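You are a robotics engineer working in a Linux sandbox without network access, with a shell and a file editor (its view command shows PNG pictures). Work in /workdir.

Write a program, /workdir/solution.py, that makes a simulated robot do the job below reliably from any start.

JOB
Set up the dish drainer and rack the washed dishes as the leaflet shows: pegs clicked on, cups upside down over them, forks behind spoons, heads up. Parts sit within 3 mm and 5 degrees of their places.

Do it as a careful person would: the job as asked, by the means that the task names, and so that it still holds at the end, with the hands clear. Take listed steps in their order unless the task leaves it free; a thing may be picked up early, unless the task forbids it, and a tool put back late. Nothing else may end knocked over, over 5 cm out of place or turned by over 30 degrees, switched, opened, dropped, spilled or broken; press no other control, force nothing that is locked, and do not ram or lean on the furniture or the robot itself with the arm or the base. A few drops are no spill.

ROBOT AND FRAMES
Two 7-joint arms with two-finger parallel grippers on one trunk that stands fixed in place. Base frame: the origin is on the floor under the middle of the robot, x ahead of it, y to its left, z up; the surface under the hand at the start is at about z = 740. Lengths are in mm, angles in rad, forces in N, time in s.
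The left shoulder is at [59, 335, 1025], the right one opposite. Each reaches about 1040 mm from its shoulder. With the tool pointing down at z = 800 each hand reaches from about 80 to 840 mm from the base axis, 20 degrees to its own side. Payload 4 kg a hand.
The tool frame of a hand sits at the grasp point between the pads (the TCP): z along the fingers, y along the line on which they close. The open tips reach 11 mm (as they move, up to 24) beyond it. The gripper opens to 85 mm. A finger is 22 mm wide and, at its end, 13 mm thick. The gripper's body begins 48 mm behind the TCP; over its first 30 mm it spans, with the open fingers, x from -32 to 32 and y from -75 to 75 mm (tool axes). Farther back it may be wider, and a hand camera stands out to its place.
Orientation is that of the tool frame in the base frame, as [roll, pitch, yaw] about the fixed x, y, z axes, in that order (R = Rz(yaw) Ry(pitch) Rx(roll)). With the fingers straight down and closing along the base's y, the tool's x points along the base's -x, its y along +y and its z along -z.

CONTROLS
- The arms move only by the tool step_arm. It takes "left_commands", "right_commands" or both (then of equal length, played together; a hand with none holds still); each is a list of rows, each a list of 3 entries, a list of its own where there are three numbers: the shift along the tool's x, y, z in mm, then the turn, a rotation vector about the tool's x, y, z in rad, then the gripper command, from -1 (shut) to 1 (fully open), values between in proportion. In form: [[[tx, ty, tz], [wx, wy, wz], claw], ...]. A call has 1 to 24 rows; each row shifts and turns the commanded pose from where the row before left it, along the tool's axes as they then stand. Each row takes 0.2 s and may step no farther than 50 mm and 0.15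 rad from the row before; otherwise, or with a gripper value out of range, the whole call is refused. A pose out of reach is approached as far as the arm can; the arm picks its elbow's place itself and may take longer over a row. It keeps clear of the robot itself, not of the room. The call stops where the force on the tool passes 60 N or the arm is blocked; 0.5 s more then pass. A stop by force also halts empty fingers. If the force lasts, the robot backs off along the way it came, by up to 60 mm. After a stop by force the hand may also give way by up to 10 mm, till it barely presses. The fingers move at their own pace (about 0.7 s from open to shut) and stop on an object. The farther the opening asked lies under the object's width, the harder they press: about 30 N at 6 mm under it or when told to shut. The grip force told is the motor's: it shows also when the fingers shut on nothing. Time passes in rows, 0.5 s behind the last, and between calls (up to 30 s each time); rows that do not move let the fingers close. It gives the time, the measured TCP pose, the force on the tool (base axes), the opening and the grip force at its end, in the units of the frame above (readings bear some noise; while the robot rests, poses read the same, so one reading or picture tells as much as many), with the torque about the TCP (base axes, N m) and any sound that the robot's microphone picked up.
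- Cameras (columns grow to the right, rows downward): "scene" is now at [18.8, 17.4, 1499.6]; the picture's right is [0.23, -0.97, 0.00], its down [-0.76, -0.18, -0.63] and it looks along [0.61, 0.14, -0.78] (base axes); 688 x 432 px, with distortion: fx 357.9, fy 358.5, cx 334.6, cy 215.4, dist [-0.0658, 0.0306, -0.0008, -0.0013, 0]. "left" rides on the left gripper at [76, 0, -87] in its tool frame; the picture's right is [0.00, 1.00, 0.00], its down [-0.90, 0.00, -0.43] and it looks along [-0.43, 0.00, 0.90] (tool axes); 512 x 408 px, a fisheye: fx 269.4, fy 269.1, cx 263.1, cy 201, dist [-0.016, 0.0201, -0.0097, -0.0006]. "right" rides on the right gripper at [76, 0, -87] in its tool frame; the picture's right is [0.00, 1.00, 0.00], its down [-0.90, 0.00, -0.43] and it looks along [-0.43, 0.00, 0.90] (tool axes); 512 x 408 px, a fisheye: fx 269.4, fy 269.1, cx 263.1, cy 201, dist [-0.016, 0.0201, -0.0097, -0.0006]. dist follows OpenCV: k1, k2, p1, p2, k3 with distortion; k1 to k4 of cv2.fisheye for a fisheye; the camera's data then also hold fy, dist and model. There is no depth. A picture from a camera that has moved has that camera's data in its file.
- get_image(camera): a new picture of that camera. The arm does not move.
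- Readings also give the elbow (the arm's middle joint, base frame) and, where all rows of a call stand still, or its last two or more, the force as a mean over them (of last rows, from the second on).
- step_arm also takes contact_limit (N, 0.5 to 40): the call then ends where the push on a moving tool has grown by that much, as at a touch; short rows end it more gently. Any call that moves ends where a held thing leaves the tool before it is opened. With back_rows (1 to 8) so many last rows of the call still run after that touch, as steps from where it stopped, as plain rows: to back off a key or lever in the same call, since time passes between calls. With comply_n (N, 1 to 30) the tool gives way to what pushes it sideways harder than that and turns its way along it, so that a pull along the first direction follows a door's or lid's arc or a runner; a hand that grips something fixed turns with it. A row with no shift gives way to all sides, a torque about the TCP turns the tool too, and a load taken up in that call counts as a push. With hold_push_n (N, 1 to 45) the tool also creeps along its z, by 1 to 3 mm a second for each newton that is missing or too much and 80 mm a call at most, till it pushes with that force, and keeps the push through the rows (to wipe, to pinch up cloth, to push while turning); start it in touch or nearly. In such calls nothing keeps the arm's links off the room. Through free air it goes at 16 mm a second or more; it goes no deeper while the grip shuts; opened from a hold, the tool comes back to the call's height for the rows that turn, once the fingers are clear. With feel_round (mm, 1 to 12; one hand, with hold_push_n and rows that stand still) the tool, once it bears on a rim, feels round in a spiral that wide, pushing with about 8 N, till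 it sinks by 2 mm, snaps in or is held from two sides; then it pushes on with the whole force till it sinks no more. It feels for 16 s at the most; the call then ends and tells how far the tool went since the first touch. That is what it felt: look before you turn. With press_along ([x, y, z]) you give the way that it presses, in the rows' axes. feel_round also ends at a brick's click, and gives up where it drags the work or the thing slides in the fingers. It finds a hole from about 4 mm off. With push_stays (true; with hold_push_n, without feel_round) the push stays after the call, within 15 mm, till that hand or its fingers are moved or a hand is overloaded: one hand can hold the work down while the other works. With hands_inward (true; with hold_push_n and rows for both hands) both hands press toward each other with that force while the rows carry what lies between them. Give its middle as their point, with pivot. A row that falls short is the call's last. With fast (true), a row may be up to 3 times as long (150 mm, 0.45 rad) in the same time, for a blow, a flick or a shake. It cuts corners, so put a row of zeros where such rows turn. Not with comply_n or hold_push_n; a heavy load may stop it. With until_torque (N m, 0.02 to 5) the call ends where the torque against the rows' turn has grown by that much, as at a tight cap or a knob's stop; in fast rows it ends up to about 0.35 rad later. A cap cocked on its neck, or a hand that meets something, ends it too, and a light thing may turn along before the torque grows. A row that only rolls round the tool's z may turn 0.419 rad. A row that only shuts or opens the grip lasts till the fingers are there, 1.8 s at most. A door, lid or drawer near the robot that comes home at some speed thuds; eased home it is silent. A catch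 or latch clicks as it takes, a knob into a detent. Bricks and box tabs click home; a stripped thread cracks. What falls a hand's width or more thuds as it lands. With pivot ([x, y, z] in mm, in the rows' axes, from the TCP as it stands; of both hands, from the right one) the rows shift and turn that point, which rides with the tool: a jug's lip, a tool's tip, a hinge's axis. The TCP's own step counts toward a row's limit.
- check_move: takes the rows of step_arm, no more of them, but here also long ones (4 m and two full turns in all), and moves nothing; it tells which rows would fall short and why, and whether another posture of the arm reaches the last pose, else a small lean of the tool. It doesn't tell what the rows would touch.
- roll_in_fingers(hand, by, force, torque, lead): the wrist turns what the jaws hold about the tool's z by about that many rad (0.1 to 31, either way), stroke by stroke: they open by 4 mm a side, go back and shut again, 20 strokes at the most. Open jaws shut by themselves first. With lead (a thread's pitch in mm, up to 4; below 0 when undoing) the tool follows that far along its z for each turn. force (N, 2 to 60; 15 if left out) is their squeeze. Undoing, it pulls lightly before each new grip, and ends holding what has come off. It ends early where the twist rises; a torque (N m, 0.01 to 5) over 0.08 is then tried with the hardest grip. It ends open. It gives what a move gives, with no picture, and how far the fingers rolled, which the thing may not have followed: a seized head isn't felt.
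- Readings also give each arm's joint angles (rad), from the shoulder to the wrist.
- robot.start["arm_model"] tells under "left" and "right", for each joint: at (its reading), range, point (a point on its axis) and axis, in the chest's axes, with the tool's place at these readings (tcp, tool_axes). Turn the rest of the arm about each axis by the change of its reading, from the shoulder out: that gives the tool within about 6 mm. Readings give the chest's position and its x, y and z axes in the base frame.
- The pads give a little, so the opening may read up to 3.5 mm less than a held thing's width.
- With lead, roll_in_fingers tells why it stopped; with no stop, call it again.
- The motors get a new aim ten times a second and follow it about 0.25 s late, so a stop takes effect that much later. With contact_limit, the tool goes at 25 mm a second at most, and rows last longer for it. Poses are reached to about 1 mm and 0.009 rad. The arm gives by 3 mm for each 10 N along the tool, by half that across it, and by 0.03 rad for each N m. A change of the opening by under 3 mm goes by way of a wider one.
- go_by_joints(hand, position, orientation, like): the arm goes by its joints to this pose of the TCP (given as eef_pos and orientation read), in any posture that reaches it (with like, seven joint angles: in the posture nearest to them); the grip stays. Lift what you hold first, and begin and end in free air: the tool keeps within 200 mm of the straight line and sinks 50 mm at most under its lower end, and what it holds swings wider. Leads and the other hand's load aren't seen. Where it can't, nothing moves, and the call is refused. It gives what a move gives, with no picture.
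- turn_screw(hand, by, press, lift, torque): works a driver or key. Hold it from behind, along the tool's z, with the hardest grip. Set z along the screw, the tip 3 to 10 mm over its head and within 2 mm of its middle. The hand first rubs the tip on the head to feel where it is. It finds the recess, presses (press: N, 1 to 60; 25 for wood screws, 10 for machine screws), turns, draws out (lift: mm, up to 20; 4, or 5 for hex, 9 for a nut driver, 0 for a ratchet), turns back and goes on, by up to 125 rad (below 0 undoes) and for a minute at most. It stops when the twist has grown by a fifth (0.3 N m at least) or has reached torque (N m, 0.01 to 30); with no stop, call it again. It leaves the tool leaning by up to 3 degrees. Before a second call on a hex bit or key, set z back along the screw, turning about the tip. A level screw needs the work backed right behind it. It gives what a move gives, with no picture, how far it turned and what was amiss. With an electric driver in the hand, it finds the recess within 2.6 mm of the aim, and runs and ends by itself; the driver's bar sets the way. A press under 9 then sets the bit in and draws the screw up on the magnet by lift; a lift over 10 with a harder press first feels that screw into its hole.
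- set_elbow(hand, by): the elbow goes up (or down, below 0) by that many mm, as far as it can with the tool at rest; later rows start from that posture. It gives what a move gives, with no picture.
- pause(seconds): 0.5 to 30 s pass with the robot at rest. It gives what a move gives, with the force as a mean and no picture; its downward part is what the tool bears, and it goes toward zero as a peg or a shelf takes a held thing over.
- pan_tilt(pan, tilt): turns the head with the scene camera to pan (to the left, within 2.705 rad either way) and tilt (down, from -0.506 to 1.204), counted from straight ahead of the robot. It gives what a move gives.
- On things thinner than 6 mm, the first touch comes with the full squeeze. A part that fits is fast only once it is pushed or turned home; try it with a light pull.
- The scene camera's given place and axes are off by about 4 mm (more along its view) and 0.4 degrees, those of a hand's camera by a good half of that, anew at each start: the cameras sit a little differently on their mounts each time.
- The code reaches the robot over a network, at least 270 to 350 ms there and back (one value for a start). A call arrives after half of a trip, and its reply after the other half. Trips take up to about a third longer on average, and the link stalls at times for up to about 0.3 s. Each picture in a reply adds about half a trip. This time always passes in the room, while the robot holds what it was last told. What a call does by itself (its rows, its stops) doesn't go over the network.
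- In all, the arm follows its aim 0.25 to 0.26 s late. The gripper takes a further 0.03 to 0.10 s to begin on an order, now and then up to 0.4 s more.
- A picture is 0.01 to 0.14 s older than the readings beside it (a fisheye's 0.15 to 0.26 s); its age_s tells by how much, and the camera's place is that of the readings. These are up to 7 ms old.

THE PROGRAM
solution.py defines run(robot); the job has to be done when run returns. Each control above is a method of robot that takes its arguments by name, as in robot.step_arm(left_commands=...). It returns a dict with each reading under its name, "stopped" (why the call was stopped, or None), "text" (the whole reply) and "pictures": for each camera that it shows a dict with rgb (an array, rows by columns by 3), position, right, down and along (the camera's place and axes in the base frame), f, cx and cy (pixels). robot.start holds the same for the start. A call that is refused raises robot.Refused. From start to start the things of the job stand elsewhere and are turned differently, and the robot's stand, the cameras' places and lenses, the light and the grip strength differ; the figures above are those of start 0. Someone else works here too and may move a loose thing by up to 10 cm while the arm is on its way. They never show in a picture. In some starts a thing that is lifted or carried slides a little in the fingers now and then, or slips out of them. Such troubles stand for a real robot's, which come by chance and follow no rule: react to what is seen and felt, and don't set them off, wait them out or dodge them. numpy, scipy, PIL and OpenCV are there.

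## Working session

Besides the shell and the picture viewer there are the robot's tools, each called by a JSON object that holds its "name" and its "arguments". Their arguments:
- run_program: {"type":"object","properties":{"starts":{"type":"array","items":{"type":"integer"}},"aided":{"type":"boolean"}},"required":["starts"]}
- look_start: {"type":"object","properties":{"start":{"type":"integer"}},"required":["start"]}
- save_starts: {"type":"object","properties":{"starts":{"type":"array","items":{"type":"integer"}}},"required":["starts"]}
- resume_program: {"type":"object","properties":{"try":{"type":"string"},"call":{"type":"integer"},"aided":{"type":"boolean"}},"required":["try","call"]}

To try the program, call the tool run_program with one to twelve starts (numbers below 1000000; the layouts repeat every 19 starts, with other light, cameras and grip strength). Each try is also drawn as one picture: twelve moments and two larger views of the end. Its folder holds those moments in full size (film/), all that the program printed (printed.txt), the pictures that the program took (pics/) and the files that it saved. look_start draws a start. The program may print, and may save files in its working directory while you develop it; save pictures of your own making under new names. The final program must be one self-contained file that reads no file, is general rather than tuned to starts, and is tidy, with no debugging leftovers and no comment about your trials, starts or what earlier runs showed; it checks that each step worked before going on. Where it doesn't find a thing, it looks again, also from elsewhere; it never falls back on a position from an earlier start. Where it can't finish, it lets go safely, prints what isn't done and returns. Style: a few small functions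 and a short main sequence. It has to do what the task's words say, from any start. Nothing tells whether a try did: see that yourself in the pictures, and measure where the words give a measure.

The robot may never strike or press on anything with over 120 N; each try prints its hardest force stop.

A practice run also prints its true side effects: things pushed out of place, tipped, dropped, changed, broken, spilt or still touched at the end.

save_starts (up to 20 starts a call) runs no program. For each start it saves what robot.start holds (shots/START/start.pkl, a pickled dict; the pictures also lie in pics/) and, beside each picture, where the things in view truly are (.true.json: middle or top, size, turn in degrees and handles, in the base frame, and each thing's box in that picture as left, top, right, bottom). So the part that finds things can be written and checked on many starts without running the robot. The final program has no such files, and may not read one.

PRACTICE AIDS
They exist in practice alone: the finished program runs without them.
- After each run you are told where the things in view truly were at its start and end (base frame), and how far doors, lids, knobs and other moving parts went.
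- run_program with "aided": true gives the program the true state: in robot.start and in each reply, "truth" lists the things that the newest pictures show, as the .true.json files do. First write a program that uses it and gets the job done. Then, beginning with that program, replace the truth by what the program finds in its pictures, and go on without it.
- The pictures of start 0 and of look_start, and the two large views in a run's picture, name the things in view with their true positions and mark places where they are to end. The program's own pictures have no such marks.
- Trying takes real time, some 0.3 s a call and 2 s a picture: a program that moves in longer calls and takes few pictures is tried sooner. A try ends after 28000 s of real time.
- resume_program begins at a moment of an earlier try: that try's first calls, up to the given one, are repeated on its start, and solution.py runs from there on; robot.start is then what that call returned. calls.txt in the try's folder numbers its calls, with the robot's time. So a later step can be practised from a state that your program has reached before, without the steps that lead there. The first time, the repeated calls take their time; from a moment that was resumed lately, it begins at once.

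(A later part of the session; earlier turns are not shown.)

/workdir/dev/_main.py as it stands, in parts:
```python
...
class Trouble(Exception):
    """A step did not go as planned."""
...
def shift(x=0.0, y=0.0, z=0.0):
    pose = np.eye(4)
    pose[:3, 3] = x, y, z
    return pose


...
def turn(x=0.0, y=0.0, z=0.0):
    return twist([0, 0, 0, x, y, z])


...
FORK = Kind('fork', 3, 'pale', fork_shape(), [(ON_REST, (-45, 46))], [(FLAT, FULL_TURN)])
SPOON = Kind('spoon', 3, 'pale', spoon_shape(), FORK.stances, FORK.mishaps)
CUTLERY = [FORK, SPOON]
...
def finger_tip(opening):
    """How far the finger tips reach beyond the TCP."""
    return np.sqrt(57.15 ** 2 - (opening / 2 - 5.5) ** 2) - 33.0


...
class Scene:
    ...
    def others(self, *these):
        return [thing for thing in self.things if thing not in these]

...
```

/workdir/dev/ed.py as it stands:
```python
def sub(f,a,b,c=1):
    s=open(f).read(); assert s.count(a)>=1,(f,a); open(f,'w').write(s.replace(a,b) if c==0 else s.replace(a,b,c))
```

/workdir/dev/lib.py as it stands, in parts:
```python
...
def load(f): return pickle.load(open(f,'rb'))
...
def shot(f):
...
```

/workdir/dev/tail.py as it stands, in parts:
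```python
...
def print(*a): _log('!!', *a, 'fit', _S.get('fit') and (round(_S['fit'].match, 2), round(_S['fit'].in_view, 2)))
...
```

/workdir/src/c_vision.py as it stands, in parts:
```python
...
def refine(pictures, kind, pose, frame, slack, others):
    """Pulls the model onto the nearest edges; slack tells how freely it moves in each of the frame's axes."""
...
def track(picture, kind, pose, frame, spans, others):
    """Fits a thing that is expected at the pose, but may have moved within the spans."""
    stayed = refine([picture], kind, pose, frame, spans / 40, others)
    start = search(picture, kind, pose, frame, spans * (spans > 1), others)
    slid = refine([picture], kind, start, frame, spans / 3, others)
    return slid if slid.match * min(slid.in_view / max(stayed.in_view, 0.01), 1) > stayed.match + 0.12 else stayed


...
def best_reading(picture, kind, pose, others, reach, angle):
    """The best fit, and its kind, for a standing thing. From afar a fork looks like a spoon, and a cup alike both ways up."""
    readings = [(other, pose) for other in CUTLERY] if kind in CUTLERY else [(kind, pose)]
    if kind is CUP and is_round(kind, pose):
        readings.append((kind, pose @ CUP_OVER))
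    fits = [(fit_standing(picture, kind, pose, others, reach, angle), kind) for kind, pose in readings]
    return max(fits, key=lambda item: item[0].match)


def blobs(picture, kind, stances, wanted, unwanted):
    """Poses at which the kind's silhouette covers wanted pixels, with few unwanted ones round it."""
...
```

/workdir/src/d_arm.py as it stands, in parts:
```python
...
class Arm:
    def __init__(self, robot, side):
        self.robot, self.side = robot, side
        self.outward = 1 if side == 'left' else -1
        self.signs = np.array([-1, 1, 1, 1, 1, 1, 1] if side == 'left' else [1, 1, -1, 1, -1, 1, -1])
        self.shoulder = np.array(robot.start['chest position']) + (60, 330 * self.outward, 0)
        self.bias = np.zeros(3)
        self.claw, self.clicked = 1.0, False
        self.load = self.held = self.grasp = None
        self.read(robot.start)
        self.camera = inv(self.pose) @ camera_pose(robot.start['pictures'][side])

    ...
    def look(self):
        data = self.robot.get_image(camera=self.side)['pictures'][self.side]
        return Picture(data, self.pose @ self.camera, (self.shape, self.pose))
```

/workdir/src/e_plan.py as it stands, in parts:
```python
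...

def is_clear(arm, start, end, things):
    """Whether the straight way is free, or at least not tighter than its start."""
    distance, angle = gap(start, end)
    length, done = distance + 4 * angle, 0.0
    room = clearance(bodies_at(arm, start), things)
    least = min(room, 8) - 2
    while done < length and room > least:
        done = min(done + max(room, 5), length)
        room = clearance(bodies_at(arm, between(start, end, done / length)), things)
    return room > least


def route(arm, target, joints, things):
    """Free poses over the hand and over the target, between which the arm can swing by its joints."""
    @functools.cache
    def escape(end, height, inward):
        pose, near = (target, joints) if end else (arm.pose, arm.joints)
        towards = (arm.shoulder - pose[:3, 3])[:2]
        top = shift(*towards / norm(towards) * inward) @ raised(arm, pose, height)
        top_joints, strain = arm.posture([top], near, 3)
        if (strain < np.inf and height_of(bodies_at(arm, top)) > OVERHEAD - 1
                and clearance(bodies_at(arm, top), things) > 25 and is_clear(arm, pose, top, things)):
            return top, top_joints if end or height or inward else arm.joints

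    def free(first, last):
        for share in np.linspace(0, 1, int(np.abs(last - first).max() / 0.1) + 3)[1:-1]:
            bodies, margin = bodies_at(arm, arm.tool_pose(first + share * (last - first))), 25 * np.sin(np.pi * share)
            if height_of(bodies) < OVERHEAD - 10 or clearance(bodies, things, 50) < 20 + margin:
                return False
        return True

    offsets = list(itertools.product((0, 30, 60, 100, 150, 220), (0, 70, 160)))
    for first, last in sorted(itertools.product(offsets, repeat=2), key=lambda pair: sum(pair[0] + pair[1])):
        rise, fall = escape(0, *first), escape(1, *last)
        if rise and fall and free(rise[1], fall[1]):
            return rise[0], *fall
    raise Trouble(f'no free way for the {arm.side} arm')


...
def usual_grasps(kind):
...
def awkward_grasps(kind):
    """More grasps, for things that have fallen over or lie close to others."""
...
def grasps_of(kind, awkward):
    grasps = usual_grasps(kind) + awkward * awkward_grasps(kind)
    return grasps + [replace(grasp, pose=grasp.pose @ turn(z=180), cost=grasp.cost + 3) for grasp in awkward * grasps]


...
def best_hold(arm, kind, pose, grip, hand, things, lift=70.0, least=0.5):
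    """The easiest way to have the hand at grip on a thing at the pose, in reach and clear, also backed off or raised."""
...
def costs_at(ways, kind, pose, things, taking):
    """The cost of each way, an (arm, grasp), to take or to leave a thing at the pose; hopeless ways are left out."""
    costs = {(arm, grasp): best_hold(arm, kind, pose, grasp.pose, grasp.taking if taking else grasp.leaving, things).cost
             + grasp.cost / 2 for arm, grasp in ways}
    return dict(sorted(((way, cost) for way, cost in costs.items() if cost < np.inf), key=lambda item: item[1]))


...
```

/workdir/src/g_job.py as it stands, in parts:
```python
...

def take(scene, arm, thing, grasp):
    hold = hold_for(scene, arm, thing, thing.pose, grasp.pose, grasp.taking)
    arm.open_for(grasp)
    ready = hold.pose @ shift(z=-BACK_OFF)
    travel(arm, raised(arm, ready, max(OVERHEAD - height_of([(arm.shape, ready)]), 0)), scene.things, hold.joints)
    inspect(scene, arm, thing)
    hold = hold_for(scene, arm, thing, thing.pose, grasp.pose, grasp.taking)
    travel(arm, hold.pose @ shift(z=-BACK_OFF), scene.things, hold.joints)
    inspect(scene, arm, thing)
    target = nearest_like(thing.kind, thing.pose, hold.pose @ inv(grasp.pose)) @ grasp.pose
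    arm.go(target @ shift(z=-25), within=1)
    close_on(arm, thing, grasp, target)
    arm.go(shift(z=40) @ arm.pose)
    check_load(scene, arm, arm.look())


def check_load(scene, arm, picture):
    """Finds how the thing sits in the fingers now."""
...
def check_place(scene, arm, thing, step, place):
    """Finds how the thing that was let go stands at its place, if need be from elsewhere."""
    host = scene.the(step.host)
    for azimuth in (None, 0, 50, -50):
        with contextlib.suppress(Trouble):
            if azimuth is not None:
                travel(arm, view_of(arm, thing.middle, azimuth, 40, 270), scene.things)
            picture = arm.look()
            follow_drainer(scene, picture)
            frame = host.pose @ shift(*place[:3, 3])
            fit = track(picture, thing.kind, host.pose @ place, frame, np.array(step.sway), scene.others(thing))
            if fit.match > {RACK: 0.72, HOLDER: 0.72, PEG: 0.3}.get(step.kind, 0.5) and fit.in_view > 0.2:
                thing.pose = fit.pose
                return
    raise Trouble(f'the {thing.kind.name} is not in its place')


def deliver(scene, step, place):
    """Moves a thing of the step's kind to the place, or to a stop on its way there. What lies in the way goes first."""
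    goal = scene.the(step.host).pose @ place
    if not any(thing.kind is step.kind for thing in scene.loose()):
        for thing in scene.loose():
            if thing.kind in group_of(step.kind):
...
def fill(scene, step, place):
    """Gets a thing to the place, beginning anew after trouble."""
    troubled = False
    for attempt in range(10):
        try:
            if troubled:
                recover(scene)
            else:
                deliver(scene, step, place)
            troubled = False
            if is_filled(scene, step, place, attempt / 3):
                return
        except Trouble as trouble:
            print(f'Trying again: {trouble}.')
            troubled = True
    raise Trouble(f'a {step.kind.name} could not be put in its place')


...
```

```bash
cd /workdir && cp -r src /tmp/src_before_f && cat dev/ed.py && python - <<'E'
import sys; sys.path.insert(0,'dev')
from ed import sub
sub('src/c_vision.py','''    return max(fits, key=lambda item: item[0].match)


def blobs''','''    return max(fits, key=lambda item: item[0].match + 0.025 * (item[1] is kind))


def blobs''')
sub('src/e_plan.py','''def is_clear(arm, start, end, things):
    """Whether the straight way is free, or at least not tighter than its start."""''','''def is_clear(arm, start, end, things, slack=2):
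    """Whether the straight way is free, or at least not tighter than its start by more than the slack."""''')
sub('src/e_plan.py','least = min(room, 8) - 2','least = min(room, 8) - slack')
sub('src/e_plan.py','def escape(end, height, inward):','def escape(end, slack, height, inward):')
sub('src/e_plan.py','is_clear(arm, pose, top, things)):','is_clear(arm, pose, top, things, slack)):')
sub('src/e_plan.py','''    for first, last in sorted(itertools.product(offsets, repeat=2), key=lambda pair: sum(pair[0] + pair[1])):
        rise, fall = escape(0, *first), escape(1, *last)
''','''    pairs = sorted(itertools.product(offsets, repeat=2), key=lambda pair: sum(pair[0] + pair[1]))
    for slack, (first, last) in itertools.product((2, 6, 12), pairs):
        rise, fall = escape(0, slack, *first), escape(1, slack, *last)
''')
sub('src/e_plan.py','''    grasps = usual_grasps(kind) + awkward * awkward_grasps(kind)
    return grasps + [replace(grasp, pose=grasp.pose @ turn(z=180), cost=grasp.cost + 3) for grasp in awkward * grasps]
''','''    if not awkward:
        return usual_grasps(kind)
    grasps = grasps_of(kind, False) + awkward_grasps(kind)
    return grasps + [replace(grasp, pose=grasp.pose @ turn(z=180), cost=grasp.cost + 3) for grasp in grasps]
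''')
sub('src/e_plan.py','''hopeless ways are left out."""
    costs = {(arm, grasp): best_hold(arm, kind, pose, grasp.pose, grasp.taking if taking else grasp.leaving, things).cost
             + grasp.cost / 2 for arm, grasp in ways}''','''hopeless ways are left out.
    A way that has been tried more than once for the same place costs more."""
    costs = {(arm, grasp): best_hold(arm, kind, pose, grasp.pose, grasp.taking if taking else grasp.leaving, things).cost
             + grasp.cost / 2 + 2 * max(arm.tried.count(grasp) - 1, 0) for arm, grasp in ways}''')
sub('src/d_arm.py','''        self.claw, self.clicked = 1.0, False
''','''        self.claw, self.clicked, self.tried = 1.0, False, []
''')
sub('src/g_job.py','''def take(scene, arm, thing, grasp):
''','''def take(scene, arm, thing, grasp):
    arm.tried.append(grasp)
''')
sub('src/g_job.py','''    check_load(scene, arm, arm.look())


def check_load''','''    picture = arm.look()
    check_load(scene, arm, picture)
    if thing.kind in CUTLERY:
        check_head(scene, picture, thing)


def check_head(scene, picture, thing):
    """Makes sure, from close by, that a fork is a fork and a spoon a spoon."""
    matches = {kind: refine([picture], kind, thing.pose, shift(*thing.middle), np.ones(6), scene.others(thing)).match
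               for kind in CUTLERY}
    if max(matches.values()) > matches[thing.kind] + 0.06:
        raise Trouble(f'what the fingers hold is no {thing.kind.name}')


def check_load''')
sub('src/g_job.py','''    troubled = False
    for attempt in range(10):''','''    troubled = False
    for arm in scene.arms:
        arm.tried.clear()
    for attempt in range(16):''')
sub('src/g_job.py','attempt / 3','attempt / 4')
E
cat > /tmp/t10.py <<'E'
import sys; sys.path.insert(0,'/workdir/dev')
from lib import *
for run in ('030_start22','030_start9','030_start16','033_start31','033_start36','033_start27','033_start32'):
    out=[]
    for f in sorted(glob.glob(f'runs/{run}/p0*.pkl')):
        d=load(f)
        if d['side']!='scene' and d['where'][0] in ('take',):
            p=shot(f); t=p.load
            if t and t.kind in CUTLERY:
                o=[x for x in p.things if x is not t]; pads=d['tool']@shift(z=finger_tip(11.4)-5)
                ks=(t.kind,FORK if t.kind is SPOON else SPOON); r=[]
                for k0 in ks:
                    t.pose=d['tool']@p.held
                    t.pose=track(p,k0,t.pose,pads,np.array([9,.5,9,.5,12,.5]),o).pose
                    a,b=(refine([p],k,t.pose,shift(*t.middle),np.ones(6),o).match for k in ks); r.append(a-b)
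                out.append(f"{f[-7:-4]}{t.kind.name[0]} {r[0]:+.2f}{r[1]:+.2f}")
    print(run,' | '.join(out),flush=True)
E
python /tmp/t10.py; cat dev/dry.py
```

```text
def sub(f,a,b,c=1):
    s=open(f).read(); assert s.count(a)>=1,(f,a); open(f,'w').write(s.replace(a,b) if c==0 else s.replace(a,b,c))
030_start22 385f +0.21+0.20 | 413f +0.19+0.21 | 443f +0.22+0.20 | 471s +0.22+0.22 | 499s +0.23+0.23 | 530s +0.22+0.22
030_start9 385f +0.18+0.18 | 416f +0.18+0.19 | 447f +0.21+0.21 | 477s +0.21+0.25 | 508s +0.25+0.24 | 538s +0.24+0.24
030_start16 390f +0.23+0.23 | 428f +0.27+0.26 | 460f +0.24+0.22 | 490s +0.28+0.29 | 519s +0.29+0.30 | 549s +0.25+0.24
033_start31 078f +0.23+0.23 | 111s +0.24+0.24 | 144f +0.21+0.21 | 179f +0.19+0.19 | 304s +0.06+0.06 | 338s +0.25+0.26 | 369s +0.24+0.24 | 415f -0.00-0.00 | 453s +0.15+0.15
033_start36 080f +0.17+0.15 | 110s +0.18+0.18 | 157f +0.20+0.21 | 186f +0.06-0.03 | 216f +0.22+0.22 | 263f +0.21+0.21 | 297f +0.16+0.19 | 324s +0.18+0.18
033_start27 103f +0.24+0.24 | 132s +0.23+0.23 | 159f +0.18+0.16 | 193f +0.19+0.05 | 225f +0.19+0.19 | 278f +0.23+0.22 | 312s +0.27+0.27 | 345s +0.26+0.20 | 377s +0.21+0.21 | 411s +0.20+0.20
033_start32 100f +0.16+0.15 | 137s +0.19+0.19 | 178f +0.19+0.17 | 206f +0.23+0.24 | 235f +0.15+0.16 | 281f +0.14+0.13 | 312s +0.12+0.12 | 341s +0.12+0.05 | 374s +0.14+0.14 | 402s +0.16+0.17
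"""Kinematic dry run: python dev/dry.py 0 1 2 ..."""
from lib import *
import _main as M, traceback, os
V=os.environ.get('V')
def layout(i):
    f=f'out/layout{i}.pkl'
    if os.path.exists(f): return [Thing(KINDS[n],p,pl) for n,p,pl in load(f)]
    T=[]; st=load(f'shots/{i}/start.pkl'); cut=[]
    for t in truth(i):
        x,y,z=t['centre']; n=t['name']; b=shift(x,y,TABLE)
        if n=='dish drainer': T.insert(0,Thing(DRAINER,b@turn(z=(t['yaw']+180)%180-90),True))
        elif n=='plate rack': T.append(Thing(RACK,b@turn(z=t['yaw']+90)))
        elif n=='cutlery holder': T.append(Thing(HOLDER,b@turn(z=t['yaw']+90)))
        elif n=='small plate': T.append(Thing(PLATE,b))
        elif n=='juice cup': T.append(Thing(CUP,b@CUP.stances[t['tilt']>90][0]))
        elif n in('fork','spoon'): cut.append(Thing(KINDS[n],b@turn(z=t['yaw']-90)@ON_REST))
    cut.sort(key=lambda t:-t.middle[1])
    if len(cut)==5: cut.append(Thing(SPOON,shift(*cut[4].middle-cut[3].middle)@cut[4].pose))
    T+=cut; p=Picture(st['pictures']['scene'],camera_pose(st['pictures']['scene']))
    T.append(Thing(LEAFLET,find_leaflet(p,T[0]).pose,True))
    find_things(p,[[PEG]],T)
    pickle.dump([(t.kind.name,t.pose,t.placed) for t in T],open(f,'wb')); return T
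class Sim:
    class Refused(Exception): pass
    def __init__(s,i):
        s.start=load(f'shots/{i}/start.pkl'); s.r={k:v for k,v in s.start.items() if k!='pictures'}; s.r.update(stopped=None,text='snap'); s.t=0; s.low=99; s.cross=0
    def set(s,a,pose,j):
        s.r[a.side+'_eef_pos']=pose[:3,3]; s.r[a.side+'_orientation']=Rotation.from_matrix(pose[:3,:3]).as_euler('xyz'); s.r[a.side+'_joint angles']=j
    def step_arm(s,**k):
        a=s.sc.arms['right_commands' in k]; pose=a.pose; j=a.joints
        for t,w,c in k[a.side+'_commands']:
            s.t+=.2
            if any(t) or any(w):
                new=pose@twist([*t,*np.degrees(w)]); J,_=a.postures(new)
                ok=((J>JOINT_LOW-[1,0,1,0,1,0,1])&(J<JOINT_HIGH+[1,0,1,0,1,0,1])).all(1)
                d=np.where(ok,np.abs((J-j+np.pi)%(2*np.pi)-np.pi).sum(1),99)
                if d.min()>2.5: print('   fell short',a.side,new[:3,3],d.min(),j); break
                pose,j=new,J[d.argmin()]
        s.set(a,pose,j); s.r[a.side+'_opening']=(c+1)*42.5 if c>-1 else s.width; s.t+=1; return dict(s.r)
    def go_by_joints(s,hand,position,orientation,like):
        a=s.sc.arms[hand=='right']; pose=shift(*position); pose[:3,:3]=Rotation.from_euler('xyz',orientation).as_matrix()
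        s.t+=np.abs(np.array(like)-a.joints).max()/.3+1; s.cross+=like[5]*a.joints[5]<0; s.set(a,pose,np.array(like)); return dict(s.r)
def patch():
    M.Arm.look=lambda s:None
    M.follow_stud=M.inspect=M.drainer_has_moved=M.Scene.head_picture=lambda *a,**k:None
    M.follow_drainer=lambda *a:True
    M.recover=lambda sc:setattr(sc.handled,'pose',STOP[0])
    def cl(sc,arm,p):
        if arm.load.kind is PLATE and not getattr(arm.load,'tilted',0):
            arm.load.tilted=1; arm.load.pose=arm.pose@arm.held
    M.check_load=cl
    def cp(sc,a,t,st,pl): t.pose=sc.the(st.host).pose@pl; return 0
    M.check_place=cp
    co=M.close_on
    def c2(arm,t,g,tg): arm.robot.width=g.width; t.tilted=0; co(arm,t,g,tg)
    M.close_on=c2
    def st(arm,ab,t,step,n): arm.go(t); return True
    M.seat=st
    pf=M.plan_for
    def p2(*a):
        r=pf(*a)
        if not r: return r
        STOP[0]=r.stop; LOG.append(f"{r.thing.kind.name[-4:]}:{r.arm.side[0]}{gi(r.thing.kind,r.grasp)}{'>%d'%gi(r.thing.kind,r.taker[1]) if r.taker else '+' if r.stop is not None else ''}={r.cost:.0f}"); return r
    M.plan_for=p2
LOG=[]; STOP=[None]
def gi(k,g): return next(i for i,h in enumerate(grasps_of(k,True)) if np.allclose(h.pose,g.pose))
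def dry(i):
    sim=Sim(i); sc=sim.sc=Scene(sim); sc.things=layout(i); sc.things.append(cutlery_rest(sc.things)); sc.spots=table_spots(sc.things); t0=time.time(); LOG.clear(); fails=[]
    park(sc,*sc.arms)
    for step in STEPS:
        for place in step.places:
            loose=[t for t in sc.loose() if t.kind is step.kind]
            if not loose: sc.things.append(Thing(step.kind,sc.the(step.host).pose@place,True)); continue
            if os.environ.get('K') and step.kind.name not in os.environ['K'].split(','): loose[0].pose,loose[0].placed=sc.the(step.host).pose@place,True; continue
            try:
                for _ in range(3):
                    M.deliver(sc,step,place)
                    if M.is_filled(sc,step,place,0): break
                else: raise Trouble('stopovers')
            except Trouble as e:
                fails.append(f"{step.kind.name}[{[p is place for p in step.places].index(True)}] {e} in {[f.name for f in traceback.extract_tb(e.__traceback__)[2:]]}")
                pickle.dump(dict(things=[(t.kind.name,t.pose,t.placed) for t in sc.things],arms=[(a.pose,a.joints,a.opening,a.load and sc.things.index(a.load),a.held) for a in sc.arms]),open(f'out/fail{i}_{len(fails)}.pkl','wb'))
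                t=next((a.load for a in sc.arms if a.load),loose[0])
                for a in sc.arms:
                    a.load=None; pose=hand_pose((200,560*a.outward,TABLE+340),45*a.outward,0); sim.set(a,pose,a.posture([pose],weight=0)[0]); a.read(sim.r)
                t.pose,t.placed=sc.the(step.host).pose@place,True
    print(f'== {i} tray {sc.things[0].middle[:2].round()} {heading(sc.things[0].pose):.0f} sim {sim.t:.0f}s cross {sim.cross} real {time.time()-t0:.0f}s', ' '.join(LOG) if V else '', *['\n     FAIL '+f for f in fails],flush=True)
if __name__=='__main__':
    patch()
    for i in sys.argv[1:]: dry(int(i))
```

```bash
cd /workdir && sed -i 's/M.follow_stud=M.inspect=/M.check_head=M.follow_stud=M.inspect=/' dev/dry.py && (V=1 timeout 500 python dev/dry.py 7 > /tmp/d7.txt 2>&1 & sleep 3; V=1 timeout 500 python dev/dry.py 2 > /tmp/d2.txt 2>&1; wait; cat /tmp/d7.txt /tmp/d2.txt)
```

```text
== 7 tray [491.  30.] -2 sim 1015s cross 0 real 162s rack:l0=1 lder:r2=0 peg:l0=1 peg:l0=1 peg:r0=1 peg:r1=2 late:r1=3 late:l1=4 late:l1=4 late:l0=5 fork:r2=8 fork:r2=8 fork:r0=9 poon:r2=8 poon:r2=8 poon:r0=9 cup:r2=1 cup:r2=1 cup:r5>1=7 cup:r5>1=7
== 2 tray [536. 111.] -5 sim 947s cross 0 real 143s rack:l0=1 lder:r2=0 peg:l0=1 peg:l0=1 peg:r0=2 peg:r0=2 late:l1=3 late:l1=4 late:l0=4 late:l0=4 fork:r0=7 fork:r0=7 fork:r2=8 poon:r0=8 poon:r0=8 poon:r2=8 cup:r1=1 cup:r2=1 cup:r4>1=7 cup:r4>1=6
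```

```bash
cd /workdir && python dev/build.py --caps 900,3200 && tail -9 solution.py | cut -c1-100 && df -h . | tail -1 && du -sh runs
```

```text
_RESUME=None
_COUNT=99
_SKIP=['']
_VERBOSE=False
_DROP=[]
_CAPS=(900,3200)
_ONLY=False
_FEW=[]
/dev/vda        252G  4.3G   77G   6% /
2.7G	runs
```

{"name": "run_program", "arguments": {"starts": [39,40,44,45]}}

```text
start 39: the program ran to its end; ended at 1723 s after 741 calls; force stops 0; side effects: none; picture: runs/034_start39/film.png
truly, at the start (base frame, mm): dish drainer middle [594.0, 81.0, 752.0], turned -89.0 degrees; plate rack middle [360.0, 201.0, 778.0], turned -87.0 degrees; small plate middle [408.0, 380.0, 752.0], turned -170.0 degrees; small plate middle [382.0, 575.0, 752.0], turned 15.0 degrees; small plate middle [576.0, 341.0, 752.0], turned -87.0 degrees; small plate middle [616.0, 519.0, 752.0], turned 82.0 degrees; juice cup middle [541.0, -147.0, 776.0], turned -150.0 degrees; juice cup middle [560.0, -245.0, 776.0], turned -106.0 degrees; juice cup middle [539.0, -358.0, 776.0], turned -91.0 degrees; juice cup middle [705.0, -335.0, 776.0], turned -58.0 degrees; cutlery holder middle [668.0, -186.0, 779.0], turned 87.0 degrees; fork middle [373.0, -168.0, 758.0], turned 102.0 degrees; fork middle [399.0, -291.0, 758.0], turned 102.0 degrees; fork middle [407.0, -332.0, 758.0], turned 102.0 degrees; spoon middle [382.0, -209.0, 758.0], turned 102.0 degrees; spoon middle [390.0, -250.0, 758.0], turned 102.0 degrees
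truly, at the end (base frame, mm): dish drainer middle [566.0, 79.0, 752.0], turned -94.0 degrees; plate rack middle [619.0, 149.0, 786.0], turned 86.0 degrees; small plate middle [616.0, 102.0, 820.0], turned 177.0 degrees; small plate middle [620.0, 166.0, 820.0], turned 175.0 degrees; small plate middle [622.0, 198.0, 820.0], turned -171.0 degrees; small plate middle [617.0, 134.0, 820.0], turned -34.0 degrees; juice cup middle [504.0, 125.0, 784.0], turned 101.0 degrees; juice cup middle [490.0, -34.0, 784.0], turned 85.0 degrees; juice cup middle [510.0, 204.0, 784.0], turned -33.0 degrees; juice cup middle [498.0, 45.0, 784.0], turned -17.0 degrees; cutlery holder middle [608.0, -9.0, 787.0], turned 86.0 degrees; fork middle [624.0, 23.0, 829.0], turned 86.0 degrees; fork middle [621.0, -12.0, 829.0], turned 86.0 degrees; fork middle [628.0, -45.0, 829.0], turned 86.0 degrees; spoon middle [589.0, 26.0, 829.0], turned 86.0 degrees; spoon middle [603.0, -9.0, 829.0], turned 86.0 degrees
[739 1723s] FINISHED

start 40: the program ran to its end; ended at 1646 s after 687 calls; force stops 0; side effects: none; picture: runs/034_start40/film.png
truly, at the start (base frame, mm): dish drainer middle [537.0, 111.0, 752.0], turned -95.0 degrees; plate rack middle [336.0, 222.0, 778.0], turned -97.0 degrees; small plate middle [386.0, 446.0, 752.0], turned 175.0 degrees; small plate middle [427.0, 624.0, 752.0], turned 71.0 degrees; small plate middle [589.0, 395.0, 752.0], turned -34.0 degrees; small plate middle [715.0, 592.0, 752.0], turned -120.0 degrees; juice cup middle [499.0, -128.0, 776.0], turned -90.0 degrees; juice cup middle [492.0, -226.0, 776.0], turned -86.0 degrees; juice cup middle [491.0, -326.0, 776.0], turned -96.0 degrees; juice cup middle [598.0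, -302.0, 776.0], turned -86.0 degrees; cutlery holder middle [632.0, -132.0, 779.0], turned 7.0 degrees; fork middle [362.0, -125.0, 758.0], turned 82.0 degrees; fork middle [344.0, -250.0, 758.0], turned 82.0 degrees; fork middle [338.0, -291.0, 758.0], turned 82.0 degrees; spoon middle [356.0, -167.0, 758.0], turned 82.0 degrees; spoon middle [350.0, -208.0, 758.0], turned 82.0 degrees
truly, at the end (base frame, mm): dish drainer middle [537.0, 111.0, 752.0], turned -95.0 degrees; plate rack middle [592.0, 179.0, 786.0], turned 85.0 degrees; small plate middle [596.0, 228.0, 820.0], turned -6.0 degrees; small plate middle [588.0, 133.0, 820.0], turned 176.0 degrees; small plate middle [594.0, 196.0, 820.0], turned -8.0 degrees; small plate middle [591.0, 165.0, 820.0], turned 176.0 degrees; juice cup middle [475.0, 157.0, 784.0], turned 25.0 degrees; juice cup middle [461.0, -3.0, 784.0], turned 89.0 degrees; juice cup middle [481.0, 237.0, 784.0], turned -28.0 degrees; juice cup middle [468.0, 78.0, 784.0], turned -46.0 degrees; cutlery holder middle [577.0, 21.0, 787.0], turned 85.0 degrees; fork middle [582.0, 19.0, 829.0], turned 85.0 degrees; fork middle [596.0, -16.0, 829.0], turned 85.0 degrees; fork middle [592.0, 54.0, 829.0], turned 85.0 degrees; spoon middle [558.0, 57.0, 829.0], turned 85.0 degrees; spoon middle [559.0, -13.0, 830.0], turned 85.0 degrees
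[680 1646s] FINISHED

start 44: the program ran to its end; ended at 1631 s after 667 calls; force stops 0; side effects: none; picture: runs/034_start44/film.png
truly, at the start (base frame, mm): dish drainer middle [682.0, -32.0, 752.0], turned -87.0 degrees; plate rack middle [484.0, 105.0, 778.0], turned -91.0 degrees; small plate middle [493.0, 267.0, 752.0], turned -98.0 degrees; small plate middle [518.0, 468.0, 752.0], turned 88.0 degrees; small plate middle [656.0, 227.0, 752.0], turned -96.0 degrees; small plate middle [753.0, 452.0, 752.0], turned -163.0 degrees; juice cup middle [681.0, -264.0, 776.0], turned -83.0 degrees; juice cup middle [650.0, -351.0, 776.0], turned -89.0 degrees; juice cup middle [641.0, -443.0, 776.0], turned -97.0 degrees; juice cup middle [720.0, -434.0, 776.0], turned -82.0 degrees; cutlery holder middle [815.0, -286.0, 779.0], turned 123.0 degrees; fork middle [506.0, -258.0, 758.0], turned 91.0 degrees; fork middle [507.0, -384.0, 758.0], turned 91.0 degrees; fork middle [508.0, -426.0, 758.0], turned 91.0 degrees; spoon middle [506.0, -300.0, 758.0], turned 91.0 degrees; spoon middle [507.0, -342.0, 758.0], turned 91.0 degrees
truly, at the end (base frame, mm): dish drainer middle [682.0, -32.0, 752.0], turned -87.0 degrees; plate rack middle [726.0, 43.0, 786.0], turned -87.0 degrees; small plate middle [724.0, 93.0, 820.0], turned 174.0 degrees; small plate middle [726.0, 61.0, 820.0], turned 0.0 degrees; small plate middle [727.0, 29.0, 821.0], turned -178.0 degrees; small plate middle [729.0, -3.0, 820.0], turned -176.0 degrees; juice cup middle [614.0, 5.0, 784.0], turned 55.0 degrees; juice cup middle [619.0, -154.0, 784.0], turned -13.0 degrees; juice cup middle [612.0, 85.0, 784.0], turned -6.0 degrees; juice cup middle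 [617.0, -75.0, 784.0], turned 25.0 degrees; cutlery holder middle [733.0, -116.0, 787.0], turned -87.0 degrees; fork middle [745.0, -82.0, 829.0], turned 93.0 degrees; fork middle [746.0, -115.0, 829.0], turned 92.0 degrees; fork middle [757.0, -149.0, 829.0], turned 93.0 degrees; spoon middle [711.0, -117.0, 829.0], turned 93.0 degrees; spoon middle [709.0, -83.0, 829.0], turned 93.0 degrees
[663 1631s] FINISHED

start 45: the program ran to its end; ended at 1731 s after 708 calls; force stops 0; side effects: none; picture: runs/034_start45/film.png
truly, at the start (base frame, mm): dish drainer middle [491.0, 30.0, 752.0], turned -92.0 degrees; plate rack middle [307.0, 118.0, 778.0], turned -91.0 degrees; small plate middle [321.0, 290.0, 752.0], turned -95.0 degrees; small plate middle [329.0, 464.0, 752.0], turned -97.0 degrees; small plate middle [521.0, 309.0, 752.0], turned -152.0 degrees; small plate middle [562.0, 527.0, 752.0], turned 13.0 degrees; juice cup middle [490.0, -196.0, 776.0], turned -80.0 degrees; juice cup middle [483.0, -302.0, 776.0], turned -100.0 degrees; juice cup middle [486.0, -427.0, 776.0], turned -91.0 degrees; juice cup middle [646.0, -324.0, 776.0], turned -97.0 degrees; cutlery holder middle [627.0, -216.0, 779.0], turned 59.0 degrees; fork middle [328.0, -246.0, 758.0], turned 93.0 degrees; fork middle [335.0, -371.0, 758.0], turned 93.0 degrees; fork middle [337.0, -413.0, 758.0], turned 93.0 degrees; spoon middle [330.0, -287.0, 758.0], turned 93.0 degrees; spoon middle [332.0, -329.0, 758.0], turned 93.0 degrees
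truly, at the end (base frame, mm): dish drainer middle [491.0, 30.0, 752.0], turned -92.0 degrees; plate rack middle [541.0, 102.0, 786.0], turned 88.0 degrees; small plate middle [542.0, 151.0, 820.0], turned 2.0 degrees; small plate middle [541.0, 119.0, 820.0], turned 2.0 degrees; small plate middle [540.0, 55.0, 821.0], turned 180.0 degrees; small plate middle [541.0, 87.0, 820.0], turned -2.0 degrees; juice cup middle [426.0, 72.0, 784.0], turned 49.0 degrees; juice cup middle [422.0, -88.0, 784.0], turned 48.0 degrees; juice cup middle [428.0, 152.0, 784.0], turned 0.0 degrees; juice cup middle [423.0, -8.0, 784.0], turned -54.0 degrees; cutlery holder middle [537.0, -57.0, 787.0], turned 88.0 degrees; fork middle [551.0, -24.0, 829.0], turned 89.0 degrees; fork middle [551.0, -58.0, 829.0], turned 88.0 degrees; fork middle [558.0, -93.0, 829.0], turned 88.0 degrees; spoon middle [516.0, -23.0, 829.0], turned 88.0 degrees; spoon middle [532.0, -57.0, 829.0], turned 88.0 degrees
[687 1731s] FINISHED
```

```bash
cd /workdir && for s in 39 40 44 45; do echo "=== $s"; grep -E '!!|FALLEN|DROP|CLEARING|NUDGE|slides|multi|STOP|CLEAR' runs/034_start$s/log.txt | cut -c1-200 | head -40; done
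```

```text
=== 39
[732 1702s] CLEAR [(None, 63.2, ([503.5, 216.3, 856.2])), (None, 74.0, ([ 200.2, -560.1, 1080. ]))]
=== 40
[673 1624s] CLEAR [(None, 63.5, ([475.3, 249.7, 856. ])), (None, 74.4, ([ 199.8, -559.8, 1079.6]))]
=== 44
[656 1609s] CLEAR [(None, 63.7, ([600.6,  95.8, 855. ])), (None, 74.4, ([ 200.2, -560.2, 1080.3]))]
=== 45
[680 1713s] CLEAR [(None, 63.6, ([421.9, 164.6, 853.9])), (None, 73.7, ([ 200.3, -560.1, 1079.8]))]
```

View /workdir/runs/034_start39/film.png

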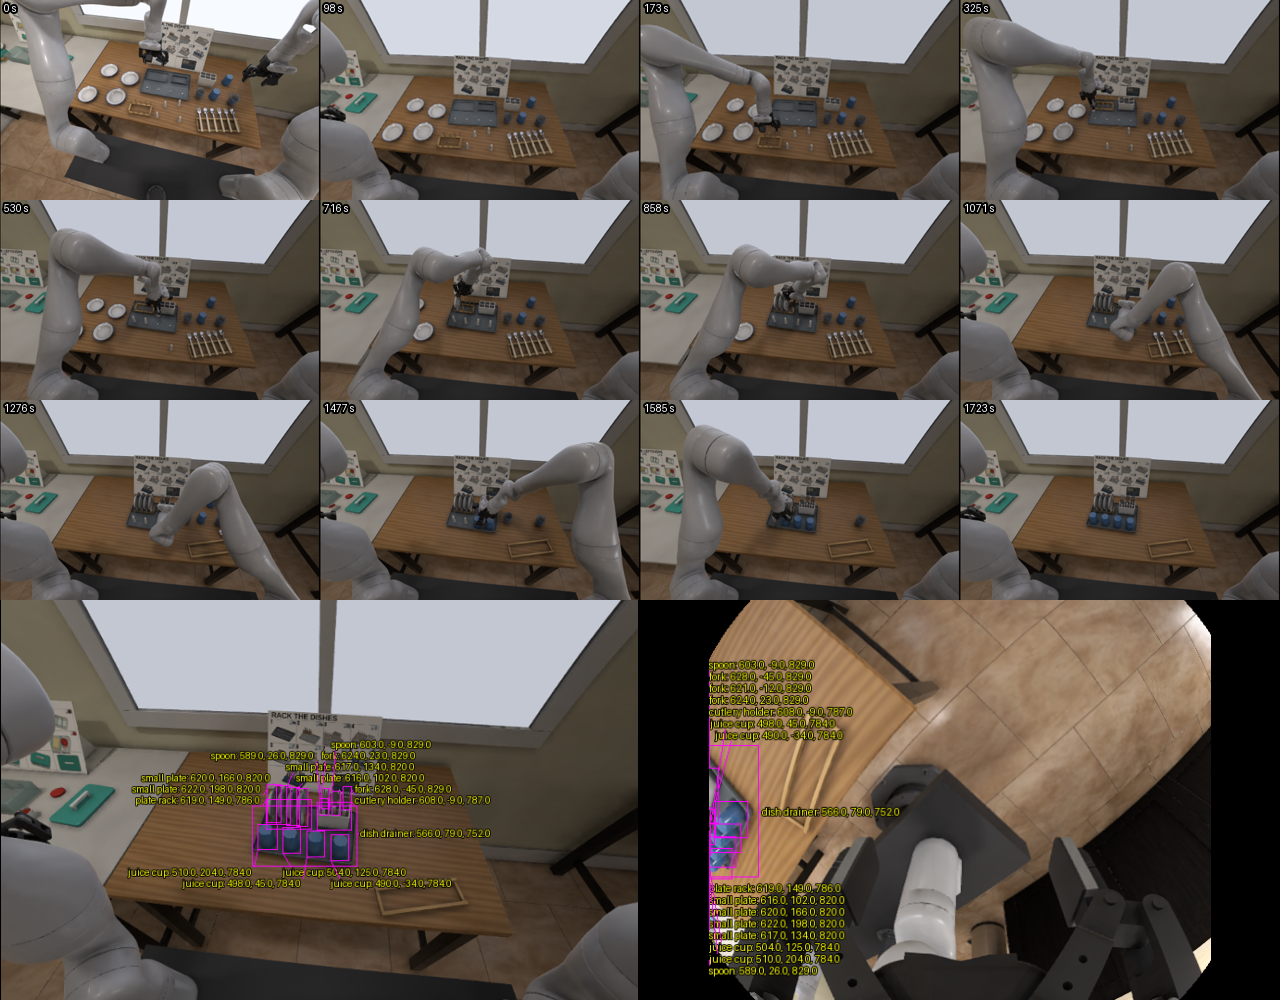

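```bash
cd /workdir && grep -E 'calib| head| host' runs/034_start39/log.txt | awk '{print}' | sed 's/  */ /g' | cut -c1-130 | awk -F'now' '{ if (NR==1 || substr($2,1,5)!=p) print; p=substr($2,1,5)}' | head -20
```

```text
[26 98s] calib 98 0.24 [-6.8 1.9 -0.3] [(0.2), (0.1)] [-3.4 5.1 2.1 -0.1 0.1 0.1] tray [594. 81.1] 1.3
[27 98s] head [-0.1 0. 0. 0. -0. -0. ] match 0.92 view 1.00 now [594. 81.1] 1.3 1s
[57 196s] host [-0.1 0. 0. -0. -0. 0. ] match 0.84 view 0.60 now [593.9 81.1] 1.3 1s
[88 258s] host [ 0.8 -0. 0. -0. 0. -0.1] match 0.83 view 0.30 now [594.6 81.1] 1.22 4s
[116 326s] host [-0.6 0.9 0. 0. -0. -0.1] match 0.85 view 0.46 now [593.9 81.9] 1.14 3s
[153 397s] host [ 0.7 1.1 0. 0. -0. -0. ] match 0.82 view 0.60 now [594. 82.4] 1.1 2s
[167 420s] head [-0.4 -0.3 -0. 0. -0. 0. ] match 0.84 view 0.54 now [593.5 81.4] 1.1 2s
[223 527s] head [-26.3 -0.8 -0. 0. -0. -4.5] match 0.85 view 0.75 now [567.5 79.3] -3.34 1s
[266 614s] host [-2.3 0.1 0. -0. 0. -0.5] match 0.64 view 0.55 now [565.2 79.5] -3.82 2s
[282 640s] head [ 0.2 0.1 0. 0. -0. -0. ] match 0.82 view 0.78 now [566. 79.] -3.82 1s
[286 647s] host [-0.1 -0. 0. -0. -0. -0. ] match 0.56 view 0.46 now [565.9 79. ] -3.82 3s
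[317 721s] host [ 0.1 0.1 -0. -0. 0. -0. ] match 0.76 view 0.52 now [566. 79.1] -3.82 2s
[407 928s] host [-0. 0. 0. -0. -0. -0.] match 0.79 view 0.39 now [565.9 79.4] -3.84 3s
[619 1423s] host [ 0.9 -0.3 -0. 0. -0. 0.2] match 0.75 view 0.39 now [566.7 79.8] -4.06 3s
019_start2: first complete job (by resumes). dev/dry.py = kinematic dry run over layouts (V=1, K=kinds); all layouts planned OK.
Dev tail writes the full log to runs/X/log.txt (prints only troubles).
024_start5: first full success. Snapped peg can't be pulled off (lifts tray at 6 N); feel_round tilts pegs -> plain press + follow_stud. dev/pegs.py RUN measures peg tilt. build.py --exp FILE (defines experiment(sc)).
029: 4 starts at once all aborted by simulator at 20 min (cause unknown). Plate in-hand: settles 11.5 deg about the pads (Grasp.settling).
032: drop batch after endwise peg grasps, lying holder, clearing_plan, review_cutlery; dev caps via --caps FILL,RUN
```

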